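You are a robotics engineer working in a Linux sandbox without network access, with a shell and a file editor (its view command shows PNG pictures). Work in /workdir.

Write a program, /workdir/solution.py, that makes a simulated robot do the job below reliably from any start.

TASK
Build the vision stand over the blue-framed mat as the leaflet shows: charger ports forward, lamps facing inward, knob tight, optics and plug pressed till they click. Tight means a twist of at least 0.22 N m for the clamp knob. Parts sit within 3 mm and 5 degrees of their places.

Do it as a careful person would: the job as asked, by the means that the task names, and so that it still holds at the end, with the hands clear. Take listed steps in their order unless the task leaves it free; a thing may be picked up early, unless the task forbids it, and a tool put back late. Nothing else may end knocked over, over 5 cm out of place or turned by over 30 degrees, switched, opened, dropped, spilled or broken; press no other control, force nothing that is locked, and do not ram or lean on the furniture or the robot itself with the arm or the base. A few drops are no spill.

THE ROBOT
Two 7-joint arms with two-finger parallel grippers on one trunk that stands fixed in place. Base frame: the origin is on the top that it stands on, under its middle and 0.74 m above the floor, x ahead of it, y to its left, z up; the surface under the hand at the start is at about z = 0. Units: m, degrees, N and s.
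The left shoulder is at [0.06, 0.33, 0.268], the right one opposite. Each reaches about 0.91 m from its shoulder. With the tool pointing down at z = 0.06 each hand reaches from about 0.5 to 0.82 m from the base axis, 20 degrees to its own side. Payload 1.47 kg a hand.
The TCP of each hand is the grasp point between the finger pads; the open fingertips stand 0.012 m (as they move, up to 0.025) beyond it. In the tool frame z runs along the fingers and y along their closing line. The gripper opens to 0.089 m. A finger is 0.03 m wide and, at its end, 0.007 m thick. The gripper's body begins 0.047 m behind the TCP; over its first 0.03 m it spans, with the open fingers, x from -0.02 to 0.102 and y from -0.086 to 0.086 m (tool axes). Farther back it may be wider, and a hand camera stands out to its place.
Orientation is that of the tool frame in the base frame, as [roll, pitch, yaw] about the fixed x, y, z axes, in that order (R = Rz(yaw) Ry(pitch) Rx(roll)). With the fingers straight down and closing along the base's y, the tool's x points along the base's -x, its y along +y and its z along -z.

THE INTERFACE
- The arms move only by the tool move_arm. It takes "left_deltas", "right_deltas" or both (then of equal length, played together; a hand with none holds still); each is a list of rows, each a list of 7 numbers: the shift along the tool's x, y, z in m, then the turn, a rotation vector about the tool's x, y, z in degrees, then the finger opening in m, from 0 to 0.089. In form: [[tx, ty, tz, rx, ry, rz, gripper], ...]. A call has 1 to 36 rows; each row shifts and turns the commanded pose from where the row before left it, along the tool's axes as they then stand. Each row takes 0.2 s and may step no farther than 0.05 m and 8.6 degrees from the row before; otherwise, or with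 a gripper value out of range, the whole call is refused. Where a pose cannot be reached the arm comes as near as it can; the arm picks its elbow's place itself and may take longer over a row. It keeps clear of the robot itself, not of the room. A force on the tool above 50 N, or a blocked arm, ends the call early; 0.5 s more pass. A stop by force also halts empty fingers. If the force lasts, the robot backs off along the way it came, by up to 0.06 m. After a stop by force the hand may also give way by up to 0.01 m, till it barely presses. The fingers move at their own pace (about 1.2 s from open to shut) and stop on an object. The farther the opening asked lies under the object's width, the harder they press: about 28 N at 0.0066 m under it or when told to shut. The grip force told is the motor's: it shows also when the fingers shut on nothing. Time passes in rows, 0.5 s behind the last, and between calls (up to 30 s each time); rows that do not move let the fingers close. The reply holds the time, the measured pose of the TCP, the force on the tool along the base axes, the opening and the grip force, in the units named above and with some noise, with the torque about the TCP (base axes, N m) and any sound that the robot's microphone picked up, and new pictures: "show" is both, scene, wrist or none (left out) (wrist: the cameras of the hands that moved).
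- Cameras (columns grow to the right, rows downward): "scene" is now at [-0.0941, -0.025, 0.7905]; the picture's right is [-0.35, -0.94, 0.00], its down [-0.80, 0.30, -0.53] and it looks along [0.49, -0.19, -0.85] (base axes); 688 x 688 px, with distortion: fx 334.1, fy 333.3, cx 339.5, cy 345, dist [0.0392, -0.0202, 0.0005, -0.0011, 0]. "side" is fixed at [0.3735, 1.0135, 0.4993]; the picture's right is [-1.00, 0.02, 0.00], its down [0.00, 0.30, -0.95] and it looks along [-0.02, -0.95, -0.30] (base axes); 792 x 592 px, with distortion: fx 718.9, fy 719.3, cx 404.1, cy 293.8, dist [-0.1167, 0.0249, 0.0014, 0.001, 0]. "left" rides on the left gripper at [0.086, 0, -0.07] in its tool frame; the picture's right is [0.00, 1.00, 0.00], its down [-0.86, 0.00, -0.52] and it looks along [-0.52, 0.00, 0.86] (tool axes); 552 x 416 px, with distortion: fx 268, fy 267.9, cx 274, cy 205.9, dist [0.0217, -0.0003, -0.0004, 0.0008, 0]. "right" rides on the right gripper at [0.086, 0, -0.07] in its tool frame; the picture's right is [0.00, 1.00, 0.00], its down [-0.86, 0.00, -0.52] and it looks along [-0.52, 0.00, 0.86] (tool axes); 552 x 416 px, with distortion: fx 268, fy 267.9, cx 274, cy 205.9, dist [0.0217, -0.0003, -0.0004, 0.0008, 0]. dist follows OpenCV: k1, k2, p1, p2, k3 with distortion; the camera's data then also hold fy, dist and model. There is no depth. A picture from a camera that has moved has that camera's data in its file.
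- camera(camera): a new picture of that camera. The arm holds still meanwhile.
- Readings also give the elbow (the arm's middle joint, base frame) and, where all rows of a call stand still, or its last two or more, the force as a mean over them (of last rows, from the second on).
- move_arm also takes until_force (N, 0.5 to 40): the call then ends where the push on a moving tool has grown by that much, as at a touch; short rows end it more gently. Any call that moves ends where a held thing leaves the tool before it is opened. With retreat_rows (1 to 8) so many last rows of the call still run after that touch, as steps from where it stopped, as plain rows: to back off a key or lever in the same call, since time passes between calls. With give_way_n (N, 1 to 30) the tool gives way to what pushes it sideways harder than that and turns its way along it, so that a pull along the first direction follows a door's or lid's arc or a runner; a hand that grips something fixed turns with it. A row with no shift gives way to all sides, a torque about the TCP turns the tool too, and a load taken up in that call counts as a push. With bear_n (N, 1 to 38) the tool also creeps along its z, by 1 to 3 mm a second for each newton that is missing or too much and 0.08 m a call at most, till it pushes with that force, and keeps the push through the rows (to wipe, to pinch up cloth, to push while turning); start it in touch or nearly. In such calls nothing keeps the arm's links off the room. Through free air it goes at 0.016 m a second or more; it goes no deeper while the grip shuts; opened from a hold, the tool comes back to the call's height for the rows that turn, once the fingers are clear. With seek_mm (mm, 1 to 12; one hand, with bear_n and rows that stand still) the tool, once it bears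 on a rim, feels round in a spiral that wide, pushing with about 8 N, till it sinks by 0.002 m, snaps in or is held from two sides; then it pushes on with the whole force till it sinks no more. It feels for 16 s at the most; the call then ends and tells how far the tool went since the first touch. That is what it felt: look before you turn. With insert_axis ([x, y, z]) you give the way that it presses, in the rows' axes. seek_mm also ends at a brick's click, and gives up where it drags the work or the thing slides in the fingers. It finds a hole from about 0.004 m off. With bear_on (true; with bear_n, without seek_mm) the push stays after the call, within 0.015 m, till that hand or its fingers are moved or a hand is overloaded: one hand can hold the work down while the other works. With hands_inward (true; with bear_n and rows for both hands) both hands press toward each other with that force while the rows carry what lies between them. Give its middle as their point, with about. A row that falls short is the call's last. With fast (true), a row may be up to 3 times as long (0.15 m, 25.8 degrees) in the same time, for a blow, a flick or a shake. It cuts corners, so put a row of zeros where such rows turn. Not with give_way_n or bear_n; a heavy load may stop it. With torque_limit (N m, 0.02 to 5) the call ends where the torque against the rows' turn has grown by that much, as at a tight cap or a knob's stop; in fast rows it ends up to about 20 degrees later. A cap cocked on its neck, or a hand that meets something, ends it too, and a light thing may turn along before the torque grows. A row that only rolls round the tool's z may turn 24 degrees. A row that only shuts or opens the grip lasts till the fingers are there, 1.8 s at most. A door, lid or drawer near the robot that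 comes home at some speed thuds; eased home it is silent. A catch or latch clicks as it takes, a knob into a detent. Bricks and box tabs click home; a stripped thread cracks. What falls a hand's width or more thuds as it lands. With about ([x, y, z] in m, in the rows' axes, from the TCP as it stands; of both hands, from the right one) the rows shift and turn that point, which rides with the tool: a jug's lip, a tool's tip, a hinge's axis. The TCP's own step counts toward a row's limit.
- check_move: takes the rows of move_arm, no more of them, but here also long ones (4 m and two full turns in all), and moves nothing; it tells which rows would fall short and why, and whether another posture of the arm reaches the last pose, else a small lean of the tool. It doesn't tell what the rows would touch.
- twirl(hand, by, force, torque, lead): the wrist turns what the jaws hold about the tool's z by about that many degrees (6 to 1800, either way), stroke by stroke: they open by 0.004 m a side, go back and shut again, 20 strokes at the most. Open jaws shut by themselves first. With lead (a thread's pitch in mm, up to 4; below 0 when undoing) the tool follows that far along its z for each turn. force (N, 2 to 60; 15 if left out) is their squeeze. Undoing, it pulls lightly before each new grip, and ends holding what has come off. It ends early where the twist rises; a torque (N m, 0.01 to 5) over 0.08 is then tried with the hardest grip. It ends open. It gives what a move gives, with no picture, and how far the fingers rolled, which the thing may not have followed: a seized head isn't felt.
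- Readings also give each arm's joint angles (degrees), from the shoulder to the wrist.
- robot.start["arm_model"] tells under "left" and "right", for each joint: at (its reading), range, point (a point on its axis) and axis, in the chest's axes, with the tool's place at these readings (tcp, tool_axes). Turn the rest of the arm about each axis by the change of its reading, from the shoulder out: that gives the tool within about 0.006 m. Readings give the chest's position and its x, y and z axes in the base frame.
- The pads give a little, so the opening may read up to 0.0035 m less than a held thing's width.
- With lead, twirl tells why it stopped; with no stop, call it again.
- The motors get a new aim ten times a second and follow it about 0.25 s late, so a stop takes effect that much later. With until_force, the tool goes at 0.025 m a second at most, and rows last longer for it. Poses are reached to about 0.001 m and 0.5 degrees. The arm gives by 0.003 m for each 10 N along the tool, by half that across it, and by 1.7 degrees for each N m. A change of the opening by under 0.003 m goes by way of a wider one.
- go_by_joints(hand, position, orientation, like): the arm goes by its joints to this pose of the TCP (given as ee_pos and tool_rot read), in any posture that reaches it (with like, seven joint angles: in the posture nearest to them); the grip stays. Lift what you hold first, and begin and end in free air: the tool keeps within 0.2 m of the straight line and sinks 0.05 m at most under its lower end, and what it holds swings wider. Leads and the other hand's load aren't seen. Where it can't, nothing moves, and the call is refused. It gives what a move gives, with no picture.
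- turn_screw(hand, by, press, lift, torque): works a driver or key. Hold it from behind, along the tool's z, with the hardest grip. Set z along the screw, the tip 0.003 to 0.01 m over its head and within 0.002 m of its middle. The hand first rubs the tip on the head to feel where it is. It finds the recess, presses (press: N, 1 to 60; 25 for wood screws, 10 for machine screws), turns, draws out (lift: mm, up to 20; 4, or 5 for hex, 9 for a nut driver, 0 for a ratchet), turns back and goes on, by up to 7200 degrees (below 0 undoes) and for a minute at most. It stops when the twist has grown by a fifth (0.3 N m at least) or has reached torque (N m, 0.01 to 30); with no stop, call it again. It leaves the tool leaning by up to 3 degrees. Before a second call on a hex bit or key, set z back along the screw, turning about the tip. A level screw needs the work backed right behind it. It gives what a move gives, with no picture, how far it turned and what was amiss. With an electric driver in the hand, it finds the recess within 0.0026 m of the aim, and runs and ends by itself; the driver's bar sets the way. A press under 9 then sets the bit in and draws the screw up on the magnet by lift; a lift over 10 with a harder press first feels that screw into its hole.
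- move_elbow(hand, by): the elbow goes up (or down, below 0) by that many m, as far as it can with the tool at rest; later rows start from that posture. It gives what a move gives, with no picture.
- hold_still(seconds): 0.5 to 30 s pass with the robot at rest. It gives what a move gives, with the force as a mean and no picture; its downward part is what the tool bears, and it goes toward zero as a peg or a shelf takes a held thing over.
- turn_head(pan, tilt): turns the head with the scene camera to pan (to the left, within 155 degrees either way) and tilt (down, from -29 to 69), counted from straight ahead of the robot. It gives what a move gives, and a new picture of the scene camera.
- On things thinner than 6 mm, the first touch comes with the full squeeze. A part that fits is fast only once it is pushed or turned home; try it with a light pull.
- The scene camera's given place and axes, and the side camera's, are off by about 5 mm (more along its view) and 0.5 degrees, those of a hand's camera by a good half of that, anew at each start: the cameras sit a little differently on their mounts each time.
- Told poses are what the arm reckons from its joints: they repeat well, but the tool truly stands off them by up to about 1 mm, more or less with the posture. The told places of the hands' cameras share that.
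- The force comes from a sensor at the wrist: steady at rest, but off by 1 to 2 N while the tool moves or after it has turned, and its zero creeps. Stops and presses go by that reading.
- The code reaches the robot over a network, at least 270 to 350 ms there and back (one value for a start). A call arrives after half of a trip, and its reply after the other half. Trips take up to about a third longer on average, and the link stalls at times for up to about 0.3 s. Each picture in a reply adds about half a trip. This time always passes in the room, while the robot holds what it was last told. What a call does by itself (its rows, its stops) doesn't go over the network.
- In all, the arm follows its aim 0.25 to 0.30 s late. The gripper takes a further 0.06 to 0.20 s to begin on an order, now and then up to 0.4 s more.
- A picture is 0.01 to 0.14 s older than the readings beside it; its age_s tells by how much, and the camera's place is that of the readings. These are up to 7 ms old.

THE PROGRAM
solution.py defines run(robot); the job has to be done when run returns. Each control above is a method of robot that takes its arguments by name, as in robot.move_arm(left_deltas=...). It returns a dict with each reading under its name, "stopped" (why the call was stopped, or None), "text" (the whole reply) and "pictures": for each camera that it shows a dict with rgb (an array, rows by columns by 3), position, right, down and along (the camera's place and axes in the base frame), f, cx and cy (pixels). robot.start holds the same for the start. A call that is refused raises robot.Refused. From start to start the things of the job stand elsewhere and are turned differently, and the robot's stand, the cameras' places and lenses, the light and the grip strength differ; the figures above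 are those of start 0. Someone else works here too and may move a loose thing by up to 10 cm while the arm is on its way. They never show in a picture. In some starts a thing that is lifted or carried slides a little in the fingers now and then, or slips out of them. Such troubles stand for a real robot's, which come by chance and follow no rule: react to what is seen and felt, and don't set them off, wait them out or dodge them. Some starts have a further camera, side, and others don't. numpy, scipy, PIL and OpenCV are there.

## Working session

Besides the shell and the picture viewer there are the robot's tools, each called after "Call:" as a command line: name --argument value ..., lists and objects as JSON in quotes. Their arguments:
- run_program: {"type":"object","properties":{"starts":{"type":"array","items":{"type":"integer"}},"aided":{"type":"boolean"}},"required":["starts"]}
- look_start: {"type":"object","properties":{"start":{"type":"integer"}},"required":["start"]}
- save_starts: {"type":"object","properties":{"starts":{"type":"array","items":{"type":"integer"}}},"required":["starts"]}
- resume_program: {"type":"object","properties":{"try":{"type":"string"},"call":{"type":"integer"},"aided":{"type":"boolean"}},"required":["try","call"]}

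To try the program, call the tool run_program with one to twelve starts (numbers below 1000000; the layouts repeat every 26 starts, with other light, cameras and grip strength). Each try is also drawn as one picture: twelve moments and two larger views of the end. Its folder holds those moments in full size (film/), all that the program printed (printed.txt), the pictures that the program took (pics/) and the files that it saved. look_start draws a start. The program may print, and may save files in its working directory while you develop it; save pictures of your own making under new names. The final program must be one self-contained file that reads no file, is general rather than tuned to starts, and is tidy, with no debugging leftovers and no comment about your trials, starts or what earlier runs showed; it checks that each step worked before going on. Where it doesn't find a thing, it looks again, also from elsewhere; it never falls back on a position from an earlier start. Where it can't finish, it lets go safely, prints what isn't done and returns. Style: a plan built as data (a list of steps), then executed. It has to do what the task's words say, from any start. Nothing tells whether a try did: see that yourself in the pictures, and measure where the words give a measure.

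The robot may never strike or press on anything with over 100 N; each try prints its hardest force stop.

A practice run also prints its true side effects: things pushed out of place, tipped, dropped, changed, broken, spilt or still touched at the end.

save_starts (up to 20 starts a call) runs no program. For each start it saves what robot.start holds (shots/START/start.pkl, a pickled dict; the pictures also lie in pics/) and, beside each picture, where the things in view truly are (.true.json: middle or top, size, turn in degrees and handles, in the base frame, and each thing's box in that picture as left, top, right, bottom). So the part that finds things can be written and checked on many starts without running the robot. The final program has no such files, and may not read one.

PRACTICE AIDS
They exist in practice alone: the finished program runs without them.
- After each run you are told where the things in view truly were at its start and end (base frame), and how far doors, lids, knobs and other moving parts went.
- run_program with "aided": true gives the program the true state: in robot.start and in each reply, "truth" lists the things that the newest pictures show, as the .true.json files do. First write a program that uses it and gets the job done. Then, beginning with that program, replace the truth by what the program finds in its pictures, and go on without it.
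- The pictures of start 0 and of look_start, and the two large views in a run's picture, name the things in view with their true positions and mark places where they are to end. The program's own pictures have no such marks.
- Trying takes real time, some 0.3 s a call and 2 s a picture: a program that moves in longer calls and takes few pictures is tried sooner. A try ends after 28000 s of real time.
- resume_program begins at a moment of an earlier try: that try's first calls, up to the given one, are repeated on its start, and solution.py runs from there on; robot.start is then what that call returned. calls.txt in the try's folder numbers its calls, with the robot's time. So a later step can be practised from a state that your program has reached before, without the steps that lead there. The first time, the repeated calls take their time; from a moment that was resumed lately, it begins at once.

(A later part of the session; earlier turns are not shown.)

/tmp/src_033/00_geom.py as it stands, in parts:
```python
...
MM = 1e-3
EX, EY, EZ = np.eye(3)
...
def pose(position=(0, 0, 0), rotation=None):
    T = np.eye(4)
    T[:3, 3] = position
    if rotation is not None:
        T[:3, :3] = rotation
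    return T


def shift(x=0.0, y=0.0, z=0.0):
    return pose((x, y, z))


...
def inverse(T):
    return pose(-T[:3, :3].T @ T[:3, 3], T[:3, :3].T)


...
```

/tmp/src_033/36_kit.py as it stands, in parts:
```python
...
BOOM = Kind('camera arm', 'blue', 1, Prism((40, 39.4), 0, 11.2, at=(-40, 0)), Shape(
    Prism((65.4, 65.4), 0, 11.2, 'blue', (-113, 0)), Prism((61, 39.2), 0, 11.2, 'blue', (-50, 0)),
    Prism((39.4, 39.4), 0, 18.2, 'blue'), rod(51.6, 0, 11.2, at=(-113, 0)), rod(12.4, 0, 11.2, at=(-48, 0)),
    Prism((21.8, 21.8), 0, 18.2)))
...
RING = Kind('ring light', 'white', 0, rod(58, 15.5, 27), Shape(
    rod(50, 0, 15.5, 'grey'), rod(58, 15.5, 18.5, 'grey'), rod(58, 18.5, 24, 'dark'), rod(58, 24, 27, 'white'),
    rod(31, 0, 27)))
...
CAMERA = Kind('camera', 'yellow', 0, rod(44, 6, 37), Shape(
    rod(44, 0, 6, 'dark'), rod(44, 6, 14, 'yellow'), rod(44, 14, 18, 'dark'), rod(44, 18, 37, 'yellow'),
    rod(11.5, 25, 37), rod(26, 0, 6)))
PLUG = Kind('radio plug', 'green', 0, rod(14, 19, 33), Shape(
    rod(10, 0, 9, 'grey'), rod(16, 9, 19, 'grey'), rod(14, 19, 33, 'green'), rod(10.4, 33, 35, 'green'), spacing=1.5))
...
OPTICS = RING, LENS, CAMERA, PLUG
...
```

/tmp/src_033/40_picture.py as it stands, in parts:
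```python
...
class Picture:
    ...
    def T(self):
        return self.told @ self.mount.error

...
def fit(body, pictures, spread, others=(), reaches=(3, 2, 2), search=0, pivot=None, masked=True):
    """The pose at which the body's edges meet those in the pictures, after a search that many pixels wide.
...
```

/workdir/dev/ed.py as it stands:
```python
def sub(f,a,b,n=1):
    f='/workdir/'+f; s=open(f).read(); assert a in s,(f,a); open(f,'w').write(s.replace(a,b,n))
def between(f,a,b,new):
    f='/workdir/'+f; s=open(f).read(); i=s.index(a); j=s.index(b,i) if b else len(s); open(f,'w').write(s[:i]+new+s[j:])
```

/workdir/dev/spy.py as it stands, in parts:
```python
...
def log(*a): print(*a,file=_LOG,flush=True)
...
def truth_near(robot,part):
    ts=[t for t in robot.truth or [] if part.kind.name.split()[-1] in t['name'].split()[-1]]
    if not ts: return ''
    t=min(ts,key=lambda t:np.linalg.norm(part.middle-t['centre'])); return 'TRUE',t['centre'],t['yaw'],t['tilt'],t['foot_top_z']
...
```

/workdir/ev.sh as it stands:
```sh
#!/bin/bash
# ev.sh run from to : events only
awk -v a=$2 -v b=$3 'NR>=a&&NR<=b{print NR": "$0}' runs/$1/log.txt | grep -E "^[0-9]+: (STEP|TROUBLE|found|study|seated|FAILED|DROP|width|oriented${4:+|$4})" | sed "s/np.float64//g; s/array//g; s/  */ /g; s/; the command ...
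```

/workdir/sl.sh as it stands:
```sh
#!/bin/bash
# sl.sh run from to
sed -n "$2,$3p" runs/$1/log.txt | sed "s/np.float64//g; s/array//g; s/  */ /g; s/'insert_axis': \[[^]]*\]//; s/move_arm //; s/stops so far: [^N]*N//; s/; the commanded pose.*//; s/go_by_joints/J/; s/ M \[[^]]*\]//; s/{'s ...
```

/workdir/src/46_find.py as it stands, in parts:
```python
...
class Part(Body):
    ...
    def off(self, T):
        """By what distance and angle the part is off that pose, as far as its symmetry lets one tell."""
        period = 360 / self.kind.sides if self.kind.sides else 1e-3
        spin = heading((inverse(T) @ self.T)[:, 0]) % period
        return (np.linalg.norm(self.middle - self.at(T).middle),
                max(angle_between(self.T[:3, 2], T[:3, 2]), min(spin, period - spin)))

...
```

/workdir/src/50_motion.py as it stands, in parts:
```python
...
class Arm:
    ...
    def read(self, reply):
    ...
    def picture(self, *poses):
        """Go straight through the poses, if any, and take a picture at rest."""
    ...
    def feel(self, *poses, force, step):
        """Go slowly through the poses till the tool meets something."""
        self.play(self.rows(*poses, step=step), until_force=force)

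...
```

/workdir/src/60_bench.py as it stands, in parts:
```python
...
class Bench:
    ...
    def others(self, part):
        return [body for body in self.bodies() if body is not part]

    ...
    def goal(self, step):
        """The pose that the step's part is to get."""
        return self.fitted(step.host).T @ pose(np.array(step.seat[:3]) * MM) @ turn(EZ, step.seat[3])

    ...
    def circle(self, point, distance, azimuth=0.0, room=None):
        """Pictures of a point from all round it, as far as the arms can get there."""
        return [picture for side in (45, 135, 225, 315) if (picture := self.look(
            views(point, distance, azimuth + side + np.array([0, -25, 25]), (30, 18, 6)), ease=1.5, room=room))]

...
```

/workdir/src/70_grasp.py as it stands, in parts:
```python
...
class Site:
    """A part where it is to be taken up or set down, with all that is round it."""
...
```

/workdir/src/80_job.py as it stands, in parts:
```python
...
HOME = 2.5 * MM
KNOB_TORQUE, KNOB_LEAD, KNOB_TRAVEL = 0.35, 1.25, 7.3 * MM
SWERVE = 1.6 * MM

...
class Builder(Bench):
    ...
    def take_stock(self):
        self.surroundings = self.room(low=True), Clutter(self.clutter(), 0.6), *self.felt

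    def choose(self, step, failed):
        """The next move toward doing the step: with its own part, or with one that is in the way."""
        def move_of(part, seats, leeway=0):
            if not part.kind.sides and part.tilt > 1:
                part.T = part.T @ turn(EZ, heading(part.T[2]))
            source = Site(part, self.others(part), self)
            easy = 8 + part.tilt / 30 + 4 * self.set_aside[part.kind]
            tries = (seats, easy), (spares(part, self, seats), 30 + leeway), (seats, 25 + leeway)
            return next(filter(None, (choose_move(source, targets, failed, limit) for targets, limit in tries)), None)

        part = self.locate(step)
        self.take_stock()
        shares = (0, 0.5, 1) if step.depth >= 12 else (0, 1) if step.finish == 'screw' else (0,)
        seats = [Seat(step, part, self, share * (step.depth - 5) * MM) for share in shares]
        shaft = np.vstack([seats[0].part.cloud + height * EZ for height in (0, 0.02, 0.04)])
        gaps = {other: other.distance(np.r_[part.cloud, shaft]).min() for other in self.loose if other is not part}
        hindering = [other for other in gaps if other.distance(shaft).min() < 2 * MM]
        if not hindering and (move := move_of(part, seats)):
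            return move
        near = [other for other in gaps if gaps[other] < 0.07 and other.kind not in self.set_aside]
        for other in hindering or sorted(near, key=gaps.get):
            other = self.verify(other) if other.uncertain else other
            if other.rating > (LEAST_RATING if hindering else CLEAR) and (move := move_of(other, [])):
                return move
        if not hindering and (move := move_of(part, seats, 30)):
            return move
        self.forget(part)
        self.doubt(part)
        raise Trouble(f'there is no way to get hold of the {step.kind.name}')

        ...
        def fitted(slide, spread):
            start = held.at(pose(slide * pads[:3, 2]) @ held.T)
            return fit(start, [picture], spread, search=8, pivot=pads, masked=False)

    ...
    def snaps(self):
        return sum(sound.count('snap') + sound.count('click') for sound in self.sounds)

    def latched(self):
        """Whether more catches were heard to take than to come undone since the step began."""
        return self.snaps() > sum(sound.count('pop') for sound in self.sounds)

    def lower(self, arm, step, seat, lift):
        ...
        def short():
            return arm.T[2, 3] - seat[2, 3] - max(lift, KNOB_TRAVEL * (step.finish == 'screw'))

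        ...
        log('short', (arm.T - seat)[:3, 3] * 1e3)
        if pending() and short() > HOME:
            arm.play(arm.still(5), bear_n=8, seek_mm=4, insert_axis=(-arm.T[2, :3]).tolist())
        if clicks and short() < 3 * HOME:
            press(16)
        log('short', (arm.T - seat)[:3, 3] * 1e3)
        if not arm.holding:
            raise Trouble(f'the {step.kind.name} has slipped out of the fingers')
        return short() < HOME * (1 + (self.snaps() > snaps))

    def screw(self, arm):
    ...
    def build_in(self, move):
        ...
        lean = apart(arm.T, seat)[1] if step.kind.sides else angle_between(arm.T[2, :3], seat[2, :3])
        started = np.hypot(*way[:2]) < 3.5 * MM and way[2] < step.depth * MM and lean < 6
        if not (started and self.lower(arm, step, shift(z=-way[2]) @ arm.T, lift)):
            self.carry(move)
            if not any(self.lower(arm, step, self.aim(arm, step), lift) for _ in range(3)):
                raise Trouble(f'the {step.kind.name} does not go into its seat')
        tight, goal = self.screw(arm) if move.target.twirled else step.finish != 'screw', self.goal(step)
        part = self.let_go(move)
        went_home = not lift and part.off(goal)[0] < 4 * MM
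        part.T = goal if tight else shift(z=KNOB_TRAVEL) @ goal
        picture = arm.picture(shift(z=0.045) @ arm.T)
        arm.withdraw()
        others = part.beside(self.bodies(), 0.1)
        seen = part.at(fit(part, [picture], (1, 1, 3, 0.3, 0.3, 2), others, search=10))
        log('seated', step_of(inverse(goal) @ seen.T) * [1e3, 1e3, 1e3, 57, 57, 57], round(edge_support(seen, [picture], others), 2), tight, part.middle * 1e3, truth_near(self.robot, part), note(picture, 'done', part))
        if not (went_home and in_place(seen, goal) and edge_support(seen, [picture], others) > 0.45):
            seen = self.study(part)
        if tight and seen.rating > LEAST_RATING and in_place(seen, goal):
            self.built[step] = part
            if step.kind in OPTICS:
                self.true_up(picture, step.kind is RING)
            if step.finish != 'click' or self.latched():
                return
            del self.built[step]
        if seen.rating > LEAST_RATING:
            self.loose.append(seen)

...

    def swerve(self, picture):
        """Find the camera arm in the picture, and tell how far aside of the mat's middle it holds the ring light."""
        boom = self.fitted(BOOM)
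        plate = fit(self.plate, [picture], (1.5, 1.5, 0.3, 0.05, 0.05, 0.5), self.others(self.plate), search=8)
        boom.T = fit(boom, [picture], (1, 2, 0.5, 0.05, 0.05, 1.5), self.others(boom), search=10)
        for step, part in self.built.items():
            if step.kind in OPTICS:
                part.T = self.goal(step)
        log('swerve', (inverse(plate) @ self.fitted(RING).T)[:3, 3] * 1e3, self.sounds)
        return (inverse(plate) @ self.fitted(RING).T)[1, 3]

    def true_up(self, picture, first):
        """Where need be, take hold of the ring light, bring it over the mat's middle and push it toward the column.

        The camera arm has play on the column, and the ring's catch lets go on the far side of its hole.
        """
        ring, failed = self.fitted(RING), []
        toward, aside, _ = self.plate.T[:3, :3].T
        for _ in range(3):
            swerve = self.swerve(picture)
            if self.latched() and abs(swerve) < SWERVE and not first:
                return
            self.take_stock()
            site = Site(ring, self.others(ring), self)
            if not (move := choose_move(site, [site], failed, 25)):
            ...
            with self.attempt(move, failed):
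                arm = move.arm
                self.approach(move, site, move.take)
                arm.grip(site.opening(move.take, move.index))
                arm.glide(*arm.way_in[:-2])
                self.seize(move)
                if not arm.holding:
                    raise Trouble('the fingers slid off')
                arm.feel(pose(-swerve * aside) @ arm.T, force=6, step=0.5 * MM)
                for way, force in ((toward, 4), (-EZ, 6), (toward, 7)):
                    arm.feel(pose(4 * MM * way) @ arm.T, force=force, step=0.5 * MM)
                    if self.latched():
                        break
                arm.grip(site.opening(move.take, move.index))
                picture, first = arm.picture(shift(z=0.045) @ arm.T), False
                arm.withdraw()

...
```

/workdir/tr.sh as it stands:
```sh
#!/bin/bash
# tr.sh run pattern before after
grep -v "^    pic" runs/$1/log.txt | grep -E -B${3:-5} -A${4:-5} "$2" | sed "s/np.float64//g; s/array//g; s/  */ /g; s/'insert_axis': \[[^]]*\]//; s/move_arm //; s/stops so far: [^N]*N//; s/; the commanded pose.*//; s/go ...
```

Call:
run_program --starts '[31,58,59,29,34,40]' --aided true

```text
start 31: the program ran to its end; ended at 3080 s after 1166 calls; force stops 0; side effects: none; picture: runs/034_start31/film.png
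truly, at the start (base frame, m): corner peg middle [0.226, 0.208, 0.008], turned -59.0 degrees; corner peg middle [0.258, 0.074, 0.008], turned -1.0 degrees; corner peg middle [0.166, -0.083, 0.015], turned 18.0 degrees; corner peg middle [0.171, 0.073, 0.015], turned 99.0 degrees; side lamp middle [0.303, 0.218, 0.015], turned -2.0 degrees; side lamp middle [0.225, -0.155, 0.032], turned 96.0 degrees; part nest middle [0.187, -0.284, 0.008], turned 87.0 degrees; demo charger middle [0.134, -0.192, 0.015], turned -111.0 degrees; column middle [0.363, -0.297, 0.085], turned 63.0 degrees; camera arm middle [0.434, -0.22, 0.01], turned -85.0 degrees; clamp collar middle [0.543, 0.274, 0.005], turned 177.0 degrees; clamp knob middle [0.462, 0.206, 0.011], turned -27.0 degrees; ring light middle [0.591, -0.344, 0.014], turned 151.0 degrees; lens middle [0.3, -0.215, 0.021], turned 165.0 degrees; camera middle [0.122, -0.017, 0.019], turned 118.0 degrees; radio plug middle [0.277, 0.214, 0.008], turned -7.0 degrees
truly, at the end (base frame, m): corner peg middle [0.273, 0.007, 0.019], turned 79.0 degrees; corner peg middle [0.273, -0.117, 0.019], turned -8.0 degrees; corner peg middle [0.397, 0.007, 0.019], turned -28.0 degrees; corner peg middle [0.397, -0.117, 0.019], turned -84.0 degrees; side lamp middle [0.335, -0.148, 0.036], turned 90.0 degrees; side lamp middle [0.335, 0.038, 0.036], turned -90.0 degrees; part nest middle [0.335, -0.055, 0.024], turned 90.0 degrees; demo charger middle [0.335, -0.054, 0.039], turned -90.0 degrees; column middle [0.447, -0.055, 0.101], turned -90.0 degrees; camera arm middle [0.384, -0.056, 0.155], turned -89.0 degrees; clamp collar middle [0.447, -0.055, 0.17], turned -71.0 degrees; clamp knob middle [0.447, -0.055, 0.186], turned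 -59.0 degrees; ring light middle [0.334, -0.057, 0.155], turned -150.0 degrees; lens middle [0.334, -0.057, 0.167], turned -180.0 degrees; camera middle [0.333, -0.057, 0.201], turned 20.0 degrees; radio plug middle [0.334, -0.058, 0.228], turned 95.0 degrees
The vision stand is built.
2884 2370 cpu 390 MB 608 16:37:26

start 58: the program ran to its end; ended at 1818 s after 682 calls; force stops 0; side effects: none; picture: runs/034_start58/film.png
truly, at the start (base frame, m): corner peg middle [0.509, -0.046, 0.015], turned 84.0 degrees; corner peg middle [0.401, -0.028, 0.008], turned 179.0 degrees; corner peg middle [0.196, -0.27, 0.015], turned -127.0 degrees; corner peg middle [0.078, 0.076, 0.015], turned 40.0 degrees; side lamp middle [0.45, -0.035, 0.032], turned -108.0 degrees; side lamp middle [0.141, -0.26, 0.032], turned 18.0 degrees; part nest middle [0.156, -0.136, 0.008], turned -60.0 degrees; demo charger middle [0.127, -0.425, 0.015], turned 40.0 degrees; column middle [0.512, -0.431, 0.085], turned -101.0 degrees; camera arm middle [0.421, -0.318, 0.01], turned -85.0 degrees; clamp collar middle [0.486, 0.019, 0.005], turned -66.0 degrees; clamp knob middle [0.191, -0.047, 0.011], turned -39.0 degrees; ring light middle [0.278, -0.428, 0.014], turned -65.0 degrees; lens middle [0.256, -0.319, 0.021], turned -2.0 degrees; camera middle [0.407, -0.423, 0.019], turned 119.0 degrees; radio plug middle [0.109, 0.0, 0.018], turned 173.0 degrees
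truly, at the end (base frame, m): corner peg middle [0.273, -0.093, 0.019], turned -35.0 degrees; corner peg middle [0.273, -0.217, 0.019], turned 118.0 degrees; corner peg middle [0.397, -0.093, 0.019], turned 94.0 degrees; corner peg middle [0.397, -0.217, 0.019], turned -146.0 degrees; side lamp middle [0.335, -0.248, 0.036], turned 90.0 degrees; side lamp middle [0.335, -0.062, 0.036], turned -89.0 degrees; part nest middle [0.335, -0.155, 0.024], turned -90.0 degrees; demo charger middle [0.335, -0.154, 0.039], turned -90.0 degrees; column middle [0.447, -0.155, 0.101], turned -90.0 degrees; camera arm middle [0.384, -0.155, 0.155], turned -90.0 degrees; clamp collar middle [0.447, -0.156, 0.17], turned -18.0 degrees; clamp knob middle [0.447, -0.155, 0.186], turned -22.0 degrees; ring light middle [0.334, -0.155, 0.154], turned -69.0 degrees; lens middle [0.334, -0.155, 0.167], turned -65.0 degrees; camera middle [0.333, -0.155, 0.201], turned 56.0 degrees; radio plug middle [0.333, -0.155, 0.228], turned 43.0 degrees
The vision stand is built.
1679 1349 cpu 214 MB 480 16:17:37

start 59: the program ran to its end; ended at 1576 s after 556 calls; force stops 0; side effects: none; picture: runs/034_start59/film.png
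truly, at the start (base frame, m): corner peg middle [0.06, -0.067, 0.015], turned -3.0 degrees; corner peg middle [0.443, 0.043, 0.015], turned 111.0 degrees; corner peg middle [0.415, 0.224, 0.015], turned 163.0 degrees; corner peg middle [0.369, 0.064, 0.015], turned -122.0 degrees; side lamp middle [0.463, -0.044, 0.014], turned 42.0 degrees; side lamp middle [0.355, 0.194, 0.032], turned -150.0 degrees; part nest middle [0.042, -0.211, 0.008], turned -117.0 degrees; demo charger middle [0.142, 0.002, 0.015], turned -14.0 degrees; column middle [0.49, -0.296, 0.085], turned -75.0 degrees; camera arm middle [0.377, -0.223, 0.01], turned -86.0 degrees; clamp collar middle [0.439, 0.158, 0.005], turned -23.0 degrees; clamp knob middle [0.084, 0.138, 0.011], turned -176.0 degrees; ring light middle [0.195, -0.389, 0.014], turned 166.0 degrees; lens middle [0.344, -0.305, 0.021], turned 179.0 degrees; camera middle [0.196, -0.245, 0.019], turned -84.0 degrees; radio plug middle [0.295, 0.161, 0.023], turned 130.0 degrees
truly, at the end (base frame, m): corner peg middle [0.223, 0.007, 0.019], turned -118.0 degrees; corner peg middle [0.223, -0.117, 0.019], turned 121.0 degrees; corner peg middle [0.347, 0.007, 0.019], turned -180.0 degrees; corner peg middle [0.347, -0.117, 0.019], turned -108.0 degrees; side lamp middle [0.285, -0.148, 0.036], turned 92.0 degrees; side lamp middle [0.285, 0.038, 0.036], turned -90.0 degrees; part nest middle [0.285, -0.055, 0.024], turned 90.0 degrees; demo charger middle [0.285, -0.056, 0.039], turned -90.0 degrees; column middle [0.397, -0.055, 0.101], turned -90.0 degrees; camera arm middle [0.334, -0.055, 0.155], turned -90.0 degrees; clamp collar middle [0.397, -0.056, 0.17], turned 46.0 degrees; clamp knob middle [0.397, -0.055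, 0.186], turned -14.0 degrees; ring light middle [0.284, -0.055, 0.155], turned 114.0 degrees; lens middle [0.284, -0.055, 0.167], turned 35.0 degrees; camera middle [0.283, -0.055, 0.201], turned -141.0 degrees; radio plug middle [0.283, -0.055, 0.228], turned 10.0 degrees
The vision stand is built.
1547 1250 cpu 184 MB 469 16:15:08

start 29: the program ran to its end; ended at 1992 s after 731 calls; force stops 0; side effects: none; picture: runs/034_start29/film.png
truly, at the start (base frame, m): corner peg middle [0.203, -0.02, 0.015], turned 42.0 degrees; corner peg middle [0.255, 0.075, 0.015], turned -43.0 degrees; corner peg middle [0.139, 0.11, 0.015], turned -18.0 degrees; corner peg middle [0.513, 0.002, 0.015], turned 42.0 degrees; side lamp middle [0.48, 0.189, 0.032], turned -17.0 degrees; side lamp middle [0.206, 0.185, 0.032], turned 131.0 degrees; part nest middle [0.141, -0.171, 0.008], turned -40.0 degrees; demo charger middle [0.276, -0.293, 0.015], turned 53.0 degrees; column middle [0.504, -0.322, 0.085], turned 111.0 degrees; camera arm middle [0.444, -0.23, 0.01], turned -90.0 degrees; clamp collar middle [0.376, 0.204, 0.005], turned 33.0 degrees; clamp knob middle [0.492, 0.088, 0.011], turned -93.0 degrees; ring light middle [0.024, -0.226, 0.014], turned 158.0 degrees; lens middle [0.581, -0.313, 0.021], turned 35.0 degrees; camera middle [0.128, -0.049, 0.019], turned 12.0 degrees; radio plug middle [0.227, -0.147, 0.018], turned 63.0 degrees
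truly, at the end (base frame, m): corner peg middle [0.273, 0.007, 0.019], turned 29.0 degrees; corner peg middle [0.273, -0.117, 0.019], turned -78.0 degrees; corner peg middle [0.397, 0.007, 0.019], turned 96.0 degrees; corner peg middle [0.397, -0.117, 0.019], turned -96.0 degrees; side lamp middle [0.335, 0.038, 0.036], turned -90.0 degrees; side lamp middle [0.335, -0.148, 0.036], turned 90.0 degrees; part nest middle [0.335, -0.055, 0.024], turned 91.0 degrees; demo charger middle [0.335, -0.055, 0.039], turned -89.0 degrees; column middle [0.447, -0.055, 0.101], turned 90.0 degrees; camera arm middle [0.384, -0.055, 0.155], turned -89.0 degrees; clamp collar middle [0.447, -0.055, 0.17], turned 12.0 degrees; clamp knob middle [0.447, -0.054, 0.186], turned -101.0 degrees; ring light middle [0.334, -0.056, 0.155], turned -29.0 degrees; lens middle [0.334, -0.056, 0.167], turned 53.0 degrees; camera middle [0.333, -0.056, 0.201], turned -27.0 degrees; radio plug middle [0.333, -0.055, 0.229], turned -49.0 degrees
The vision stand is built.
1932 1575 cpu 234 MB 484 16:21:36

start 34: the program ran to its end; ended at 1735 s after 645 calls; force stops 1, the hardest at 50 N; side effects: none; picture: runs/034_start34/film.png
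truly, at the start (base frame, m): corner peg middle [0.158, -0.003, 0.015], turned 84.0 degrees; corner peg middle [0.171, 0.189, 0.015], turned -147.0 degrees; corner peg middle [0.066, 0.068, 0.015], turned -115.0 degrees; corner peg middle [0.107, 0.029, 0.015], turned 164.0 degrees; side lamp middle [0.124, -0.053, 0.032], turned 96.0 degrees; side lamp middle [0.148, -0.23, 0.032], turned -3.0 degrees; part nest middle [0.477, -0.335, 0.008], turned 88.0 degrees; demo charger middle [0.166, -0.309, 0.015], turned -80.0 degrees; column middle [0.562, -0.344, 0.085], turned 176.0 degrees; camera arm middle [0.358, -0.232, 0.01], turned -94.0 degrees; clamp collar middle [0.307, 0.215, 0.005], turned -103.0 degrees; clamp knob middle [0.23, 0.201, 0.011], turned 16.0 degrees; ring light middle [0.296, -0.35, 0.014], turned -49.0 degrees; lens middle [0.371, -0.348, 0.021], turned 1.0 degrees; camera middle [0.081, -0.239, 0.019], turned -93.0 degrees; radio plug middle [0.118, 0.137, 0.018], turned 14.0 degrees
truly, at the end (base frame, m): corner peg middle [0.223, 0.007, 0.019], turned -23.0 degrees; corner peg middle [0.223, -0.117, 0.019], turned -11.0 degrees; corner peg middle [0.347, 0.007, 0.019], turned -28.0 degrees; corner peg middle [0.347, -0.117, 0.019], turned 149.0 degrees; side lamp middle [0.285, 0.038, 0.036], turned -90.0 degrees; side lamp middle [0.285, -0.148, 0.036], turned 90.0 degrees; part nest middle [0.285, -0.055, 0.024], turned 90.0 degrees; demo charger middle [0.286, -0.055, 0.039], turned -90.0 degrees; column middle [0.397, -0.055, 0.101], turned 90.0 degrees; camera arm middle [0.334, -0.056, 0.155], turned -90.0 degrees; clamp collar middle [0.397, -0.055, 0.17], turned 36.0 degrees; clamp knob middle [0.397, -0.055, 0.186],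 turned 8.0 degrees; ring light middle [0.284, -0.056, 0.154], turned 8.0 degrees; lens middle [0.284, -0.056, 0.167], turned 46.0 degrees; camera middle [0.283, -0.056, 0.201], turned -16.0 degrees; radio plug middle [0.283, -0.055, 0.229], turned 90.0 degrees
The vision stand is built.
1639 1365 cpu 175 MB 473 16:16:42

start 40: the program ran to its end; ended at 2308 s after 851 calls; force stops 0; side effects: none; picture: runs/034_start40/film.png
truly, at the start (base frame, m): corner peg middle [0.103, -0.16, 0.015], turned -165.0 degrees; corner peg middle [0.362, -0.175, 0.008], turned 180.0 degrees; corner peg middle [0.054, -0.208, 0.015], turned -170.0 degrees; corner peg middle [0.312, -0.174, 0.008], turned -176.0 degrees; side lamp middle [0.564, -0.034, 0.032], turned 22.0 degrees; side lamp middle [0.181, -0.222, 0.032], turned -157.0 degrees; part nest middle [0.256, -0.586, 0.008], turned 67.0 degrees; demo charger middle [0.142, -0.429, 0.015], turned 88.0 degrees; column middle [0.126, -0.572, 0.085], turned 129.0 degrees; camera arm middle [0.442, -0.495, 0.01], turned -92.0 degrees; clamp collar middle [0.497, -0.265, 0.005], turned 116.0 degrees; clamp knob middle [0.48, -0.13, 0.011], turned -137.0 degrees; ring light middle [0.295, -0.468, 0.014], turned -35.0 degrees; lens middle [0.51, -0.572, 0.021], turned 158.0 degrees; camera middle [0.18, -0.305, 0.019], turned 72.0 degrees; radio plug middle [0.478, -0.023, 0.018], turned -65.0 degrees
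truly, at the end (base frame, m): corner peg middle [0.273, -0.243, 0.019], turned -119.0 degrees; corner peg middle [0.273, -0.367, 0.019], turned -139.0 degrees; corner peg middle [0.397, -0.243, 0.019], turned 48.0 degrees; corner peg middle [0.397, -0.367, 0.019], turned -123.0 degrees; side lamp middle [0.335, -0.212, 0.036], turned -90.0 degrees; side lamp middle [0.335, -0.398, 0.036], turned 90.0 degrees; part nest middle [0.335, -0.305, 0.024], turned -91.0 degrees; demo charger middle [0.334, -0.305, 0.039], turned -91.0 degrees; column middle [0.447, -0.305, 0.101], turned 90.0 degrees; camera arm middle [0.384, -0.305, 0.155], turned -90.0 degrees; clamp collar middle [0.447, -0.305, 0.17], turned -105.0 degrees; clamp knob middle [0.447, -0.305, 0.186], turned -123.0 degrees; ring light middle [0.334, -0.306, 0.155], turned -48.0 degrees; lens middle [0.334, -0.306, 0.167], turned 123.0 degrees; camera middle [0.334, -0.306, 0.201], turned 52.0 degrees; radio plug middle [0.333, -0.306, 0.228], turned -47.0 degrees
The vision stand is built.
2172 1726 cpu 328 MB 532 16:25:50
```

```bash
cd /workdir && grep -n "^swerve\|STEP true\|^seated\|TROUBLE" runs/034_start31/log.txt | tail -32 | sed "s/np.float64//g; s/  */ /g; s/\(\.[0-9][0-9]\)[0-9]* /\1 /g" | cut -c1-200; echo; W=200 ./tr.sh 034_start34 "passed its limit" 12 8; grep -c TROUBLE runs/034*/log.txt
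```

```text
335:seated [-0.36 0.03 -0.19 0.01 0.01 0. ] 0.67 True [ 272.75 -115.94 18.32] ('TRUE', [0.273, -0.117, 0.019], -8.0, 0, [0.004, 0.034]) 
431:TROUBLE the right arm was stopped: stopped (right hand): the held thing left the tool; the commanded pose is now the measured one
541:seated [-0.41 -0. -1.24 -0.01 -0.01 -0. ] 0.59 True [271.97 7.78 19.01] ('TRUE', [0.273, 0.007, 0.019], 79.0, 0, [0.004, 0.034]) 
612:seated [-1.06 -0.22 -0.54 0. 0.16 -0.43] 0.73 True [334.77 -54.52 24.66] ('TRUE', [0.335, -0.055, 0.024], 89.0, 0, [0.016, 0.032]) 
667:seated [-0.46 0.5 -0.51 0.17 0.01 -0.03] 0.76 True [334.48 -55.08 39.36] ('TRUE', [0.335, -0.054, 0.039], -90.0, 0, [0.024, 0.054]) 
727:seated [ 0.35 0.27 -1.98 0.14 0.04 0.37] 0.91 True [334.6 37.91 36.47] ('TRUE', [0.335, 0.038, 0.036], -90.0, 0, [0.004, 0.068]) 
767:TROUBLE the fingers did not get round the side lamp
808:TROUBLE the fingers did not get round the side lamp
935:TROUBLE the fingers did not get round the side lamp
1049:seated [ 0.13 0.35 -0.03 -0.03 -0.22 0.38] 0.88 True [ 335.09 -147.12 35.88] ('TRUE', [0.335, -0.148, 0.036], 90.0, 0, [0.004, 0.068]) 
1104:TROUBLE the column does not go into its seat
1179:TROUBLE the column does not go into its seat
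1236:seated [-0.43 0.2 1.02 0.01 -0.19 -0.16] 0.74 True [448.16 -56.37 99.83] ('TRUE', [0.448, -0.055, 0.101], -90.0, 0, [0.016, 0.185]) 
1282:seated [-0.73 1.16 -0.42 -0.02 -0.61 0.22] 0.83 True [383.76 -56.61 154.56] ('TRUE', [0.384, -0.055, 0.154], -90.0, 2, [0.141, 0.166]) 
1302:TROUBLE the left arm was stopped: stopped in row 6 (left hand): the held thing left the tool; the commanded pose is now the measured one
1351:seated [-0.28 0.79 -0.35 -0.04 -0.02 -0. ] 0.7 True [447.54 -54.42 169.58] ('TRUE', [0.447, -0.055, 0.171], -72.0, 2, [0.165, 0.176]) 
1386:seated [-0.97 1.62 -0.42 -0.04 -0.03 -0. ] 0.85 True [447.37 -55.1 185.44] ('TRUE', [0.447, -0.055, 0.186], -60.0, 0, [0.175, 0.197]) 
1441:seated [-0.09 -0.35 0.48 -0. -0.03 -0. ] 0.69 True [399.15 -54.21 160.82] 
1488:seated [ 0.28 1.02 -1.44 -0.11 -0.14 -0.01] 0.76 True [333.58 -56.92 155.24] ('TRUE', [0.334, -0.055, 0.155], -150.0, 1, [0.141, 0.169]) 
1489:swerve [ -1.6 -0.42 126.24] ['snap']
1490:STEP true 3.5 left 0 Grasp 0 60 [0. 0. 4.]
1508:swerve [ -1.36 -0.59 126.8 ] ['snap']
1578:seated [-0.27 -0.14 -1.04 -0.05 -0.01 -0. ] 0.73 True [334.22 -54.79 167.77] ('TRUE', [0.334, -0.055, 0.167], -180.0, 1, [0.146, 0.188]) 
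1579:swerve [ -1.44 -0.82 126.44] ['snap']
1617:seated [ 0.11 -0.38 -0.88 -0.13 -0.13 -0.01] 0.81 True [333.54 -55.56 201.67] ('TRUE', [0.333, -0.056, 0.201], 21.0, 1, [0.182, 0.219]) 
1618:swerve [ -1.46 -1.3 126.31] ['snap, pop']
1619:STEP true 7.2 left 0 Grasp 15 225 [-10. 0. -2.]
1633:swerve [ -1.26 -1.25 125.59] ['snap, pop', 'snap']
1749:seated [ 0.82 -0.19 0.32 0.07 0.13 0.01] 0.72 True [333.6 -56.3 227.46] ('TRUE', [0.334, -0.056, 0.228], 95.0, 3, [0.21, 0.246]) 
1750:swerve [ 0.39 1.68 125.94] ['snap']
1751:STEP true 9.8 left 0 Grasp -30 240 [-2.5 0. -2. ]
1769:swerve [ -0.91 -1.58 125.56] ['snap']

width 0.0
 #73 r 3r {'until_force': 15} t 215.2 p [106.8 28.9 54.4] F [ 0.1 0.1 -0.2] w 16.0 23.7 
 #74 r 6r t 217.3 p [106.1 28.7 140.6] F [ 0.2 0.2 -0.3] w 16.0 24.1 
 #75 J r t 219.3 p [ 346.8 -116.8 143.4] F [-0.5 0.2 0.2] w 16.0 23.8 dq4 q[ 92 -25 -54 146 -26 52 72]
 #76 r 5r t 221.2 p [ 345.6 -116.4 77.7] F [ 0. 0.2 -0.1] w 16.0 23.5 
 #77 r 1r PIC t 222.2 p [ 345.6 -116.4 77.8] F [-0.1 0. -0.2] w 16.0 23.9 
held (([-0.27, -0.15, 0.03]), (-0.4), (0.81)) (([-1.1 , -0.13, 0.81]), (-2.5), (0.79)) ('TRUE', ([-0.4, 0. , -0.2]), 0) 
host [ 0.63 -0.13 0.4 -0.02 0.08 -0. ] 0.85
 #78 r 5r t 224.5 p [ 346.5 -116.8 61. ] F [0. 0.1 0. ] w 16.0 23.9 
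 #79 r 18r {'until_force': 4} t 226.9 p [ 346.5 -116.6 54.1] F [-0.2 -0.4 0.9] w 16.0 23.5 stopped in row 8 (right hand): touch
 #80 r 13r {'until_force': 4} t 228.4 p [ 346.4 -116.8 54.2] F [ 0.4 -0.4 0.1] w 16.0 23.5 stopped in row 3 (right hand): touch
short [ 0.12 0.04 10.16]
 #81 r 5r {'bear_n': 8, 'seek_mm': 4, } t 243.3 p [ 346.5 -117.4 41.5] F [0.4 0. 1. ] w 16.0 24.0 the right tool went since the first touch: [-0.0004, -0.0007, -0.0023]  stopped in row 5 (right hand):
short [ 0.24 -0.57 -2.54]
 #82 r 3r t 245.2 p [ 346.5 -117.5 41.5] F [ 0. 0. -0.1] w 29.6 0.0 
 #83 r 3r t 246.7 p [ 346.5 -117.5 86.5] F [ 0.1 -0.1 -0.1] w 29.6 0.0 
 #84 r 1r PIC t 247.7 p [ 346.4 -117.6 86.1] F [-0.1 0.4 -0.1] w 29.6 0.1 
 #85 r 13r t 251.4 p [ 345.2 -116.6 243.9] F [-0.1 0. -0.4] w 29.6 0.0 
seated [ 0.1 -0.24 -0.55 0.01 0. -0. ] 0.51 True [ 346.99 -116.29 19. ] ('TRUE', [0.347, -0.117, 0.019], 149.0, 0, [0.004, 0.034]) 
 #86 J r t 256.4 p [ 76.7 69.7 247.3] F [ 0.6 -2.5 -0.5] w 29.6 0.0 dq2 q[ 107 -12 -30 127 20 70 -109] 
 #87 r 3r t 258.9 p [ 76.9 69.7 247.3] F [ 0.6 -2.5 -0.7] w 88.8 0.0 
runs/034_start29/log.txt:1
runs/034_start31/log.txt:8
runs/034_start34/log.txt:1
runs/034_start40/log.txt:3
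runs/034_start58/log.txt:0
runs/034_start59/log.txt:0
```

```bash
cd /workdir && for r in runs/03[1-4]_*; do echo -n "$(basename $r | cut -c1-3,10-): "; grep "^swerve\|STEP true" $r/log.txt | sed 's/STEP true.*/T/; s/swerve \[ *\([^ ]*\)  *\([^ ]*\) .*/\2/' | tr '\n' ' '; echo; done; sed -n 1735,1770p runs/034_start31/log.txt | grep -v "^  #" | cut -c1-160
```

```text
03119: -0.68 T -1.13 -0.27 0.31 T -0.43 -0.5 
03120: -0.41 T -0.06 -0.05 -0.17 T 0.41 -0.06 T -0.1 
03121: 0.56 T -0.17 -0.05 0.08 T -0.66 -0.69 T -0.74 T 0.16 
03122: 0.23 T -0.28 0.24 T -0.37 T -0.5 T -0.13 -0.45 T -0.81 1.35 
03123: 0.29 T 0.11 0.12 0.09 0.94 
03124: 0.07 T 0.7 0.69 0.6 T 0.32 -0.29 T -1.73 T -0.51 
03225: 
03252: 0.01 T 0.44 0.64 T -0.42 -0.45 -1.76 T -0.87 
03253: -0.74 T -0.75 -0.97 0.72 T -1.25 0.29 T -0.58 
03254: 0.08 T 0.13 0.43 0.36 0.3 T 1.18 
03256: 1.17 T -0.02 0.54 -0.26 1.8 T 0.32 
03257: -0.47 T -0.62 -0.57 -0.84 T 0.5 -1.32 
03325: 0.38 T -0.43 -0.54 -0.52 T 0.11 -0.19 
03331: 
03358: 0.13 T -0.32 -0.33 -0.06 T 0.67 -0.79 T 0.04 
03359: -1.07 T -1.07 T -1.06 T 
03361: -0.47 T -0.54 -0.19 0.63 -0.32 T 0.99 
03369: 0.56 T -0.74 0.29 -0.05 T 0.14 0.74 T -0.15 
03429: -1.02 T -1.06 -1.38 T -1.17 -1.36 -2.81 T -0.04 
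03431: -0.42 T -0.59 -0.82 -1.3 T -1.25 1.68 T -1.58 
03434: -1.05 T -0.44 -1.22 -0.3 T 0.15 -1.15 
03440: -0.81 T -0.53 -0.75 0.67 T 0.04 -1.01 T 0.29 
03458: 0.47 T -0.01 0.3 0.3 T 0.61 -0.76 
03459: -0.93 T 0.27 0.15 0.08 T 0.76 1.24 T -0.76 
short [0.14 0.33 0.71]
short [0.14 0.33 0.71]
    pic 252
seated [ 0.82 -0.19  0.32  0.07  0.13  0.01] 0.72 True [333.6  -56.3  227.46] ('TRUE', [0.334, -0.056, 0.228], 95.0, 3, [0.21, 0.246]) 
swerve [  0.39   1.68 125.94] ['snap']
STEP true 9.8 left 0 Grasp -30 240 [-2.5  0.  -2. ]
short [0.   0.36]
    pic 253
swerve [ -0.91  -1.58 125.56] ['snap']
```

```bash
cd /workdir && W=190 ./sl.sh 034_start31 1050 1106 | grep -v "PIC\|^ #[0-9]* J" ; ./ev.sh 034_start31 1106 1240 "held|host|short"| cut -c1-150
```

```text
STEP column 0.6 right 0 Grasp 0 90 [ 0. 0. 10.] Seat 0.0 0 0 MB485
recheck column [0. 0.78] 0.8 [ 362.6 -298.43 84.69] ('TRUE', [0.363, -0.297, 0.085], 63.0, 0, [0.0, 0.169])
 #699 r 1r t 1878.2 p [ 362.7 -296.3 230.7] F [ 0.2 -0.2 0.2] w 43.7 0.0 
recheck column [0. 0.06] 0.77 [ 362.47 -298.23 84.68] ('TRUE', [0.363, -0.297, 0.085], 63.0, 0, [0.0, 0.169])
 #701 r 21r {'until_force': 5} t 1884.8 p [ 362.7 -297. 130.3] F [-0.1 0.3 0.2] w 43.7 0.0 
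short [0. 0.57]
 #702 r 3r t 1886.8 p [ 362.8 -296.9 130.6] F [0.2 0.1 0.5] w 30.0 27.4 
width 0.0
 #703 r 3r {'until_force': 15} t 1888.2 p [ 362.7 -296.2 145.9] F [-0.2 -0.1 -2. ] w 30.0 26.4 
 #704 r 6r t 1891.1 p [ 363.5 -296.8 229.6] F [ 0. 0.4 -2. ] w 30.0 26.9 
 #706 r 2r t 1895.2 p [447.3 -52.4 209.6] F [ 0.3 0. -1.7] w 30.0 26.8 
held (([-0.23, 0.3 , 0.14]), (-0.4), (0.86)) (([-0.64, 0.3 , 3.13]), (-0.9), (0.89)) ('TRUE', ([-1.9, -0. , 3.5]), 1) 
host [ 0.58 -2.77 -0.78 -0.01 -0.03 -0.21] 0.85
 #708 r 5r t 1899.3 p [448.6 -55. 193.1] F [ 0.1 0. -1.7] w 30.0 27.2 
 #709 r 36r {'until_force': 4} t 1907.4 p [448.6 -55.4 150.3] F [ 0.1 0.1 -1.7] w 30.0 26.7 
 #710 r 8r {'until_force': 4} t 1908.8 p [448.6 -55.4 150.4] F [ 0.1 0.2 -1.8] w 30.0 27.2 stopped in row 3 (right hand): touch
 #711 r 8r {'until_force': 4} t 1910.4 p [448.5 -55.9 150.4] F [ 0.1 -0.3 -2.4] w 30.0 27.0 stopped in row 4 (right hand): touch
short [-0.09 -0.78 4.21]
 #712 r 5r {'bear_n': 8, 'seek_mm': 4, } t 1927.8 p [448.1 -55.7 149.4] F [-2.8 -4.3 12.1] w 30.0 27.6 the right tool went since the first touch: [-0.0008, -0.0008, -0.0008]
short [-0.5 -0.59 3.22]
 #713 r 4r t 1929.5 p [446.5 -52.2 203.1] F [-0.1 0. -2. ] w 30.0 27.4 
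held (([-0.27, -0.1 , 0.19]), (-0.4), (0.85)) (([-1.18, -0.13, 6.19]), (-1.2), (0.85)) ('TRUE', ([-3.2, -0.1, 2.9]), 0) 
host [-0.13 0.04 -0.1 -0. -0.01 -0.02] 0.88
 #715 r 5r t 1932.8 p [449.3 -55.6 193.2] F [ 0. 0.1 -1.7] w 30.0 26.7 
 #716 r 36r {'until_force': 4} t 1941.2 p [447.8 -55.1 151.4] F [-0.1 0.1 -3.2] w 30.0 27.0 stopped in row 36 (right hand): touch
 #717 r 9r {'until_force': 4} t 1942.8 p [449. -55. 151.8] F [-0.1 0. -2.6] w 30.0 26.8 stopped in row 4 (right hand): touch
short [0.32 0.17 5.81]
 #718 r 5r {'bear_n': 8, 'seek_mm': 4, } t 1948.7 p [447. -55.7 149.7] F [0.9 0.1 0.5] w 30.0 27.0 the right tool went since the first touch: [-0.0021, -0.0007, -0.0013] stopped in row 5 (ri
short [-1.67 -0.53 3.7 ]
 #719 r 3r t 1950.1 p [447. -52.7 209.3] F [ 0.3 0. -1.9] w 30.0 27.1 
held (([ 0.38, -0. , 0.39]), (0.1), (0.86)) (([-0.03, 0. , 1.28]), (0.2), (0.86)) ('TRUE', ([-2. , -0.2, 2.4]), 0) 
host [-0.1 0.04 -0.1 -0.01 -0. 0.04] 0.85
 #721 r 5r t 1953.5 p [448.3 -54.4 193.2] F [-0.2 0. -1.8] w 30.0 27.2 
 #722 r 36r {'until_force': 4} t 1955.7 p [448.8 -54.9 189.2] F [ 0. -0.2 -1.9] w 30.0 27.2 stopped in row 7 (right hand): touch
 #723 r 36r {'until_force': 4} t 1957.3 p [449. -54.8 189.4] F [-0.2 0.3 -1.8] w 30.0 27.3 stopped in row 4 (right hand): touch
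short [ 0.39 -0.19 42.81]
 #724 r 5r {'bear_n': 8, 'seek_mm': 4, } t 1962.4 p [448.7 -55.7 150.1] F [ 0.2 -0.2 -2. ] w 30.0 26.9 the right tool went since the first touch: [-0.001, -0.0012, -0.0395] stopped in row 5 
short [ 0.09 -1.09 3.52]
TROUBLE the column does not go into its seat
 #725 r 3r {'until_force': 15} t 1963.9 p [448.5 -55.9 165.1] F [ 0.4 0.1 -2.1] w 30.0 27.1 
 #726 r 4r t 1965.5 p [448. -52.3 225.4] F [ 0.3 0. -1.7] w 30.0 27.2 
1111: held (([-0.07, -0.01, 0.3 ]), (-0.2), (0.86)) (([-0.23, -0.01, 0.81]), (-0.1), (0.83)) ('TRUE', ([-2.5, -0. , 2.3]), 0) 
1129: study column 4 [(0.75)] [0. 0.1] 0 [ 362.42 -297.68 84.2 ] ('TRUE', [0.363, -0.296, 0.085], 63.0, 0, [0.0, 0.169])
1130: STEP column 0.6 right 0 Grasp 0 90 [ 0. 0. 10.] Seat 0.0 0 0 MB465
1140: short [0. 0.57]
1142: width 0.0
1149: held (([0.39, 0.26, 0.02]), (0.4), (0.86)) (([0.15, 0.27, 2.13]), (0.2), (0.89)) ('TRUE', ([-0.8, -0.4, 2.8]), 0) 
1150: host [-0.03 0.11 0.16 -0. 0. 0.02] 0.87
1154: short [ 0.32 1.02 43.11]
1156: short [-0.28 0.72 3.42]
1160: held (([-0.04, -0. , 0.01]), (-0.1), (0.86)) (([-0.3 , -0. , 2.08]), (-0.4), (0.87)) ('TRUE', ([-1.3, -0.1, 2.8]), 0) 
1161: host [ 0.09 0.08 0.05 -0.01 -0.01 -0.02] 0.87
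1165: short [ 0.3 0.1 42.62]
1167: short [0.19 0.3 3.12]
1171: held (([ 0.02, -0. , -0. ]), (0.0), (0.87)) (([-0.26, -0. , 2.12]), (-0.3), (0.88)) ('TRUE', ([-1.4, -0.7, 2.5]), 0) 
1172: host [-0.45 -0.29 0.16 0. 0. 0.02] 0.87
1176: short [ 0.17 -0.38 42.4 ]
1178: short [ 0.17 -0.38 3.41]
1179: TROUBLE the column does not go into its seat
1186: held (([ 0.36, -0.01, 0.04]), (0.3), (0.81)) (([-0.14, -0. , 3.93]), (-0.1), (0.9)) ('TRUE', ([ 0.3, -0.4, 4.5]), 0) 
1204: study column 4 [(0.75)] [0. 0.36] 0 [ 363.14 -297.84 84.15] ('TRUE', [0.363, -0.297, 0.085], 64.0, 0, [0.0, 0.169])
1205: STEP column 2.1 right 0 Grasp 0 90 [ 0. 0. 10.] Seat 0.0 0 0 MB465
1215: short [0. 0.42]
1217: width 0.0
1224: held (([-0.08, 0.48, -0.24]), (0.1), (0.86)) (([ 0.09, 0.48, -0.49]), (0.1), (0.86)) ('TRUE', ([-1.3, 0.1, -0.3]), 1) 
1225: host [ 0.64 0.12 -0.1 -0.01 -0.01 -0.02] 0.87
1229: short [-0.2 0.18 0.84]
1230: short [-0.2 0.18 0.84]
1236: seated [-0.43 0.2 1.02 0.01 -0.19 -0.16] 0.74 True [448.16 -56.37 99.83] ('TRUE', [0.448, -0.055, 0.101], -90.0, 0, [0.016, 0.185]) 
```

```bash
cd /workdir && export OMP_NUM_THREADS=1 OPENBLAS_NUM_THREADS=1 && cat > /tmp/e4.py <<'E'
exec(open('dev/ed.py').read())
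f='src/80_job.py'
sub(f,"""        return short() < HOME * (1 + (self.snaps() > snaps))
""","""        return short() < max(HOME * (1 + (self.snaps() > snaps)), step.depth * MM / 5 * (step.finish == 'rest'))
""")
sub(f,"went_home = not lift and part.off(goal)[0] < 4 * MM","went_home = not lift and part.off(goal)[0] < 4 * MM and (part.T - goal)[2, 3] < HOME")
sub(f,"self.true_up(picture, step.kind is RING)","self.true_up(step.kind)")
between(f,"    def swerve(self, picture):","            self.take_stock()\n            site = Site(ring",'''    def swerve(self):
        """Look at the optics from all round, and tell how far aside of the mat's middle they are."""
        boom, ring = self.fitted(BOOM), self.fitted(RING)
        top = [part for part in self.built.values() if part.kind in (RING, CAMERA)][-1]
        if not (pictures := self.circle(ring.middle - 0.03 * EZ, 0.27)):
            return 0.0
        plate = fit(self.plate, pictures, (1.5, 1.5, 0.3, 0.05, 0.05, 0.5), self.others(self.plate), search=8)
        seen = fit(top, pictures, (2, 2, 0.5, 0.05, 0.05, 0), self.others(top), search=10)
        boom.T = fit(boom, pictures, (1, 2, 0.5, 0.05, 0.05, 1.5), self.others(boom), search=10)
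        self.restack()
        log('swerve', (inverse(plate) @ ring.T)[:3, 3] * 1e3, (inverse(plate) @ seen)[:3, 3] * 1e3, len(pictures), (plate - self.plate.T)[:3, 3] * 1e3, self.sounds, truth_near(self.robot, top))
        return np.mean((inverse(plate) @ [ring.T, seen])[:, 1, 3])

    def restack(self):
        for step, part in self.built.items():
            if step.kind in OPTICS:
                part.T = self.goal(step)

    def true_up(self, kind):
        """Where need be, take hold of the ring light, bring it over the mat's middle and push it toward the column.

        The camera arm has play on the column, and the ring's catch lets go on the far side of its hole.
        """
        ring, boom, failed = self.fitted(RING), self.fitted(BOOM), []
        toward, aside, _ = self.plate.T[:3, :3].T
        for count in range(3):
            swerve = self.swerve() if kind in (RING, PLUG) else 0.0
            if self.latched() and abs(swerve) < SWERVE * (1 + count / 4) and (count or kind is not RING):
                return
''')
sub(f,"""                arm.feel(pose(-swerve * aside) @ arm.T, force=6, step=0.5 * MM)
""","""                if swerve:
                    arm.feel(pose(-swerve * aside) @ arm.T, force=6, step=0.5 * MM)
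""")
sub(f,"""                picture, first = arm.picture(shift(z=0.045) @ arm.T), False
""","")
sub(f,"ring, boom, failed = self.fitted(RING), self.fitted(BOOM), []","ring, failed = self.fitted(RING), []")
sub(f,"SWERVE = 1.6 * MM","SWERVE = 1.0 * MM")
E
python3 /tmp/e4.py && ./mk.sh dev/spy.py dev/quiet.py; sed -n '/def swerve/,/# The steps/p' src/80_job.py | tail -32; sed -n 215,256p src/40_picture.py
```

```text
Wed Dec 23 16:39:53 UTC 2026

        The camera arm has play on the column, and the ring's catch lets go on the far side of its hole.
        """
        ring, failed = self.fitted(RING), []
        toward, aside, _ = self.plate.T[:3, :3].T
        for count in range(3):
            swerve = self.swerve() if kind in (RING, PLUG) else 0.0
            if self.latched() and abs(swerve) < SWERVE * (1 + count / 4) and (count or kind is not RING):
                return
            self.take_stock()
            site = Site(ring, self.others(ring), self)
            if not (move := choose_move(site, [site], failed, 25)):
                return
            log('STEP true', round(move.cost, 1), move.arm.name, move.flip, type(move.take).__name__, move.take.pitch, move.take.azimuth, OFFSETS[move.index] * 1e3)
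            with self.attempt(move, failed):
                arm = move.arm
                self.approach(move, site, move.take)
                arm.grip(site.opening(move.take, move.index))
                arm.glide(*arm.way_in[:-2])
                self.seize(move)
                if not arm.holding:
                    raise Trouble('the fingers slid off')
                if swerve:
                    arm.feel(pose(-swerve * aside) @ arm.T, force=6, step=0.5 * MM)
                for way, force in ((toward, 4), (-EZ, 6), (toward, 7)):
                    arm.feel(pose(4 * MM * way) @ arm.T, force=force, step=0.5 * MM)
                    if self.latched():
                        break
                arm.grip(site.opening(move.take, move.index))
                arm.withdraw()

    # The steps
def fit(body, pictures, spread, others=(), reaches=(3, 2, 2), search=0, pivot=None, masked=True):
    """The pose at which the body's edges meet those in the pictures, after a search that many pixels wide.

    The spread tells how far it may go: mm along, then degrees about, each axis of the pivot, by default its middle.
    """
    spread = np.r_[np.array(spread[:3]) * MM, np.radians(spread[3:])] + 1e-9
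    pivot = pose(body.middle) if pivot is None else pivot

    def moved(x):
        return pivot @ nudge(x) @ inverse(pivot) @ body.T

    x = np.zeros(6)
    if search:
        matches = [Match(body, picture, search, others, masked) for picture in pictures]
        x = sweep(lambda x: np.concatenate([m.travel(moved(x)) for m in matches]),
                  np.vstack([m.strengths.reshape(-1, 4 * search + 1) for m in matches]), spread)
    for reach in reaches:
        matches = [Match(Body(body.shape, moved(x)), picture, reach, others, masked) for picture in pictures]
        x = solve(lambda x: np.concatenate([m.misses(moved(x)) for m in matches]),
                  np.concatenate([m.weights for m in matches]), x, spread, 0.6 * reach)
    return moved(x)


def edge_hits(body, pictures, others, masked=True):
    """The pieces of the body's edges in all pictures: length, whether of its outline, colour, whether it shows."""
    pieces = []
    for picture in pictures:
        match, near = Match(body, picture, 3, others, masked), max(1, 0.8 * MM / picture.pixel_size(body.middle))
        pieces.append((match.length, match.bounding, match.colours,
                       ramp(abs(match.offset), near + 1, near) * ramp(match.contrast, 0.04, 0.16)))
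    return map(np.concatenate, zip(*pieces))


def edge_support(body, pictures, others=(), masked=True):
    """The share of the body's outline along which the pictures show an edge; each of its colours has a say."""
    length, bounding, colours, found = edge_hits(body, pictures, others, masked)
    groups = length * bounding * (colours == np.unique(colours)[:, None])
    say = groups.sum(1) ** 0.7
    shares = (groups @ found + 1) / (groups.sum(1) + 2)
    return np.exp((say @ np.log(shares) - 1) / (say.sum() + 0.3))
```

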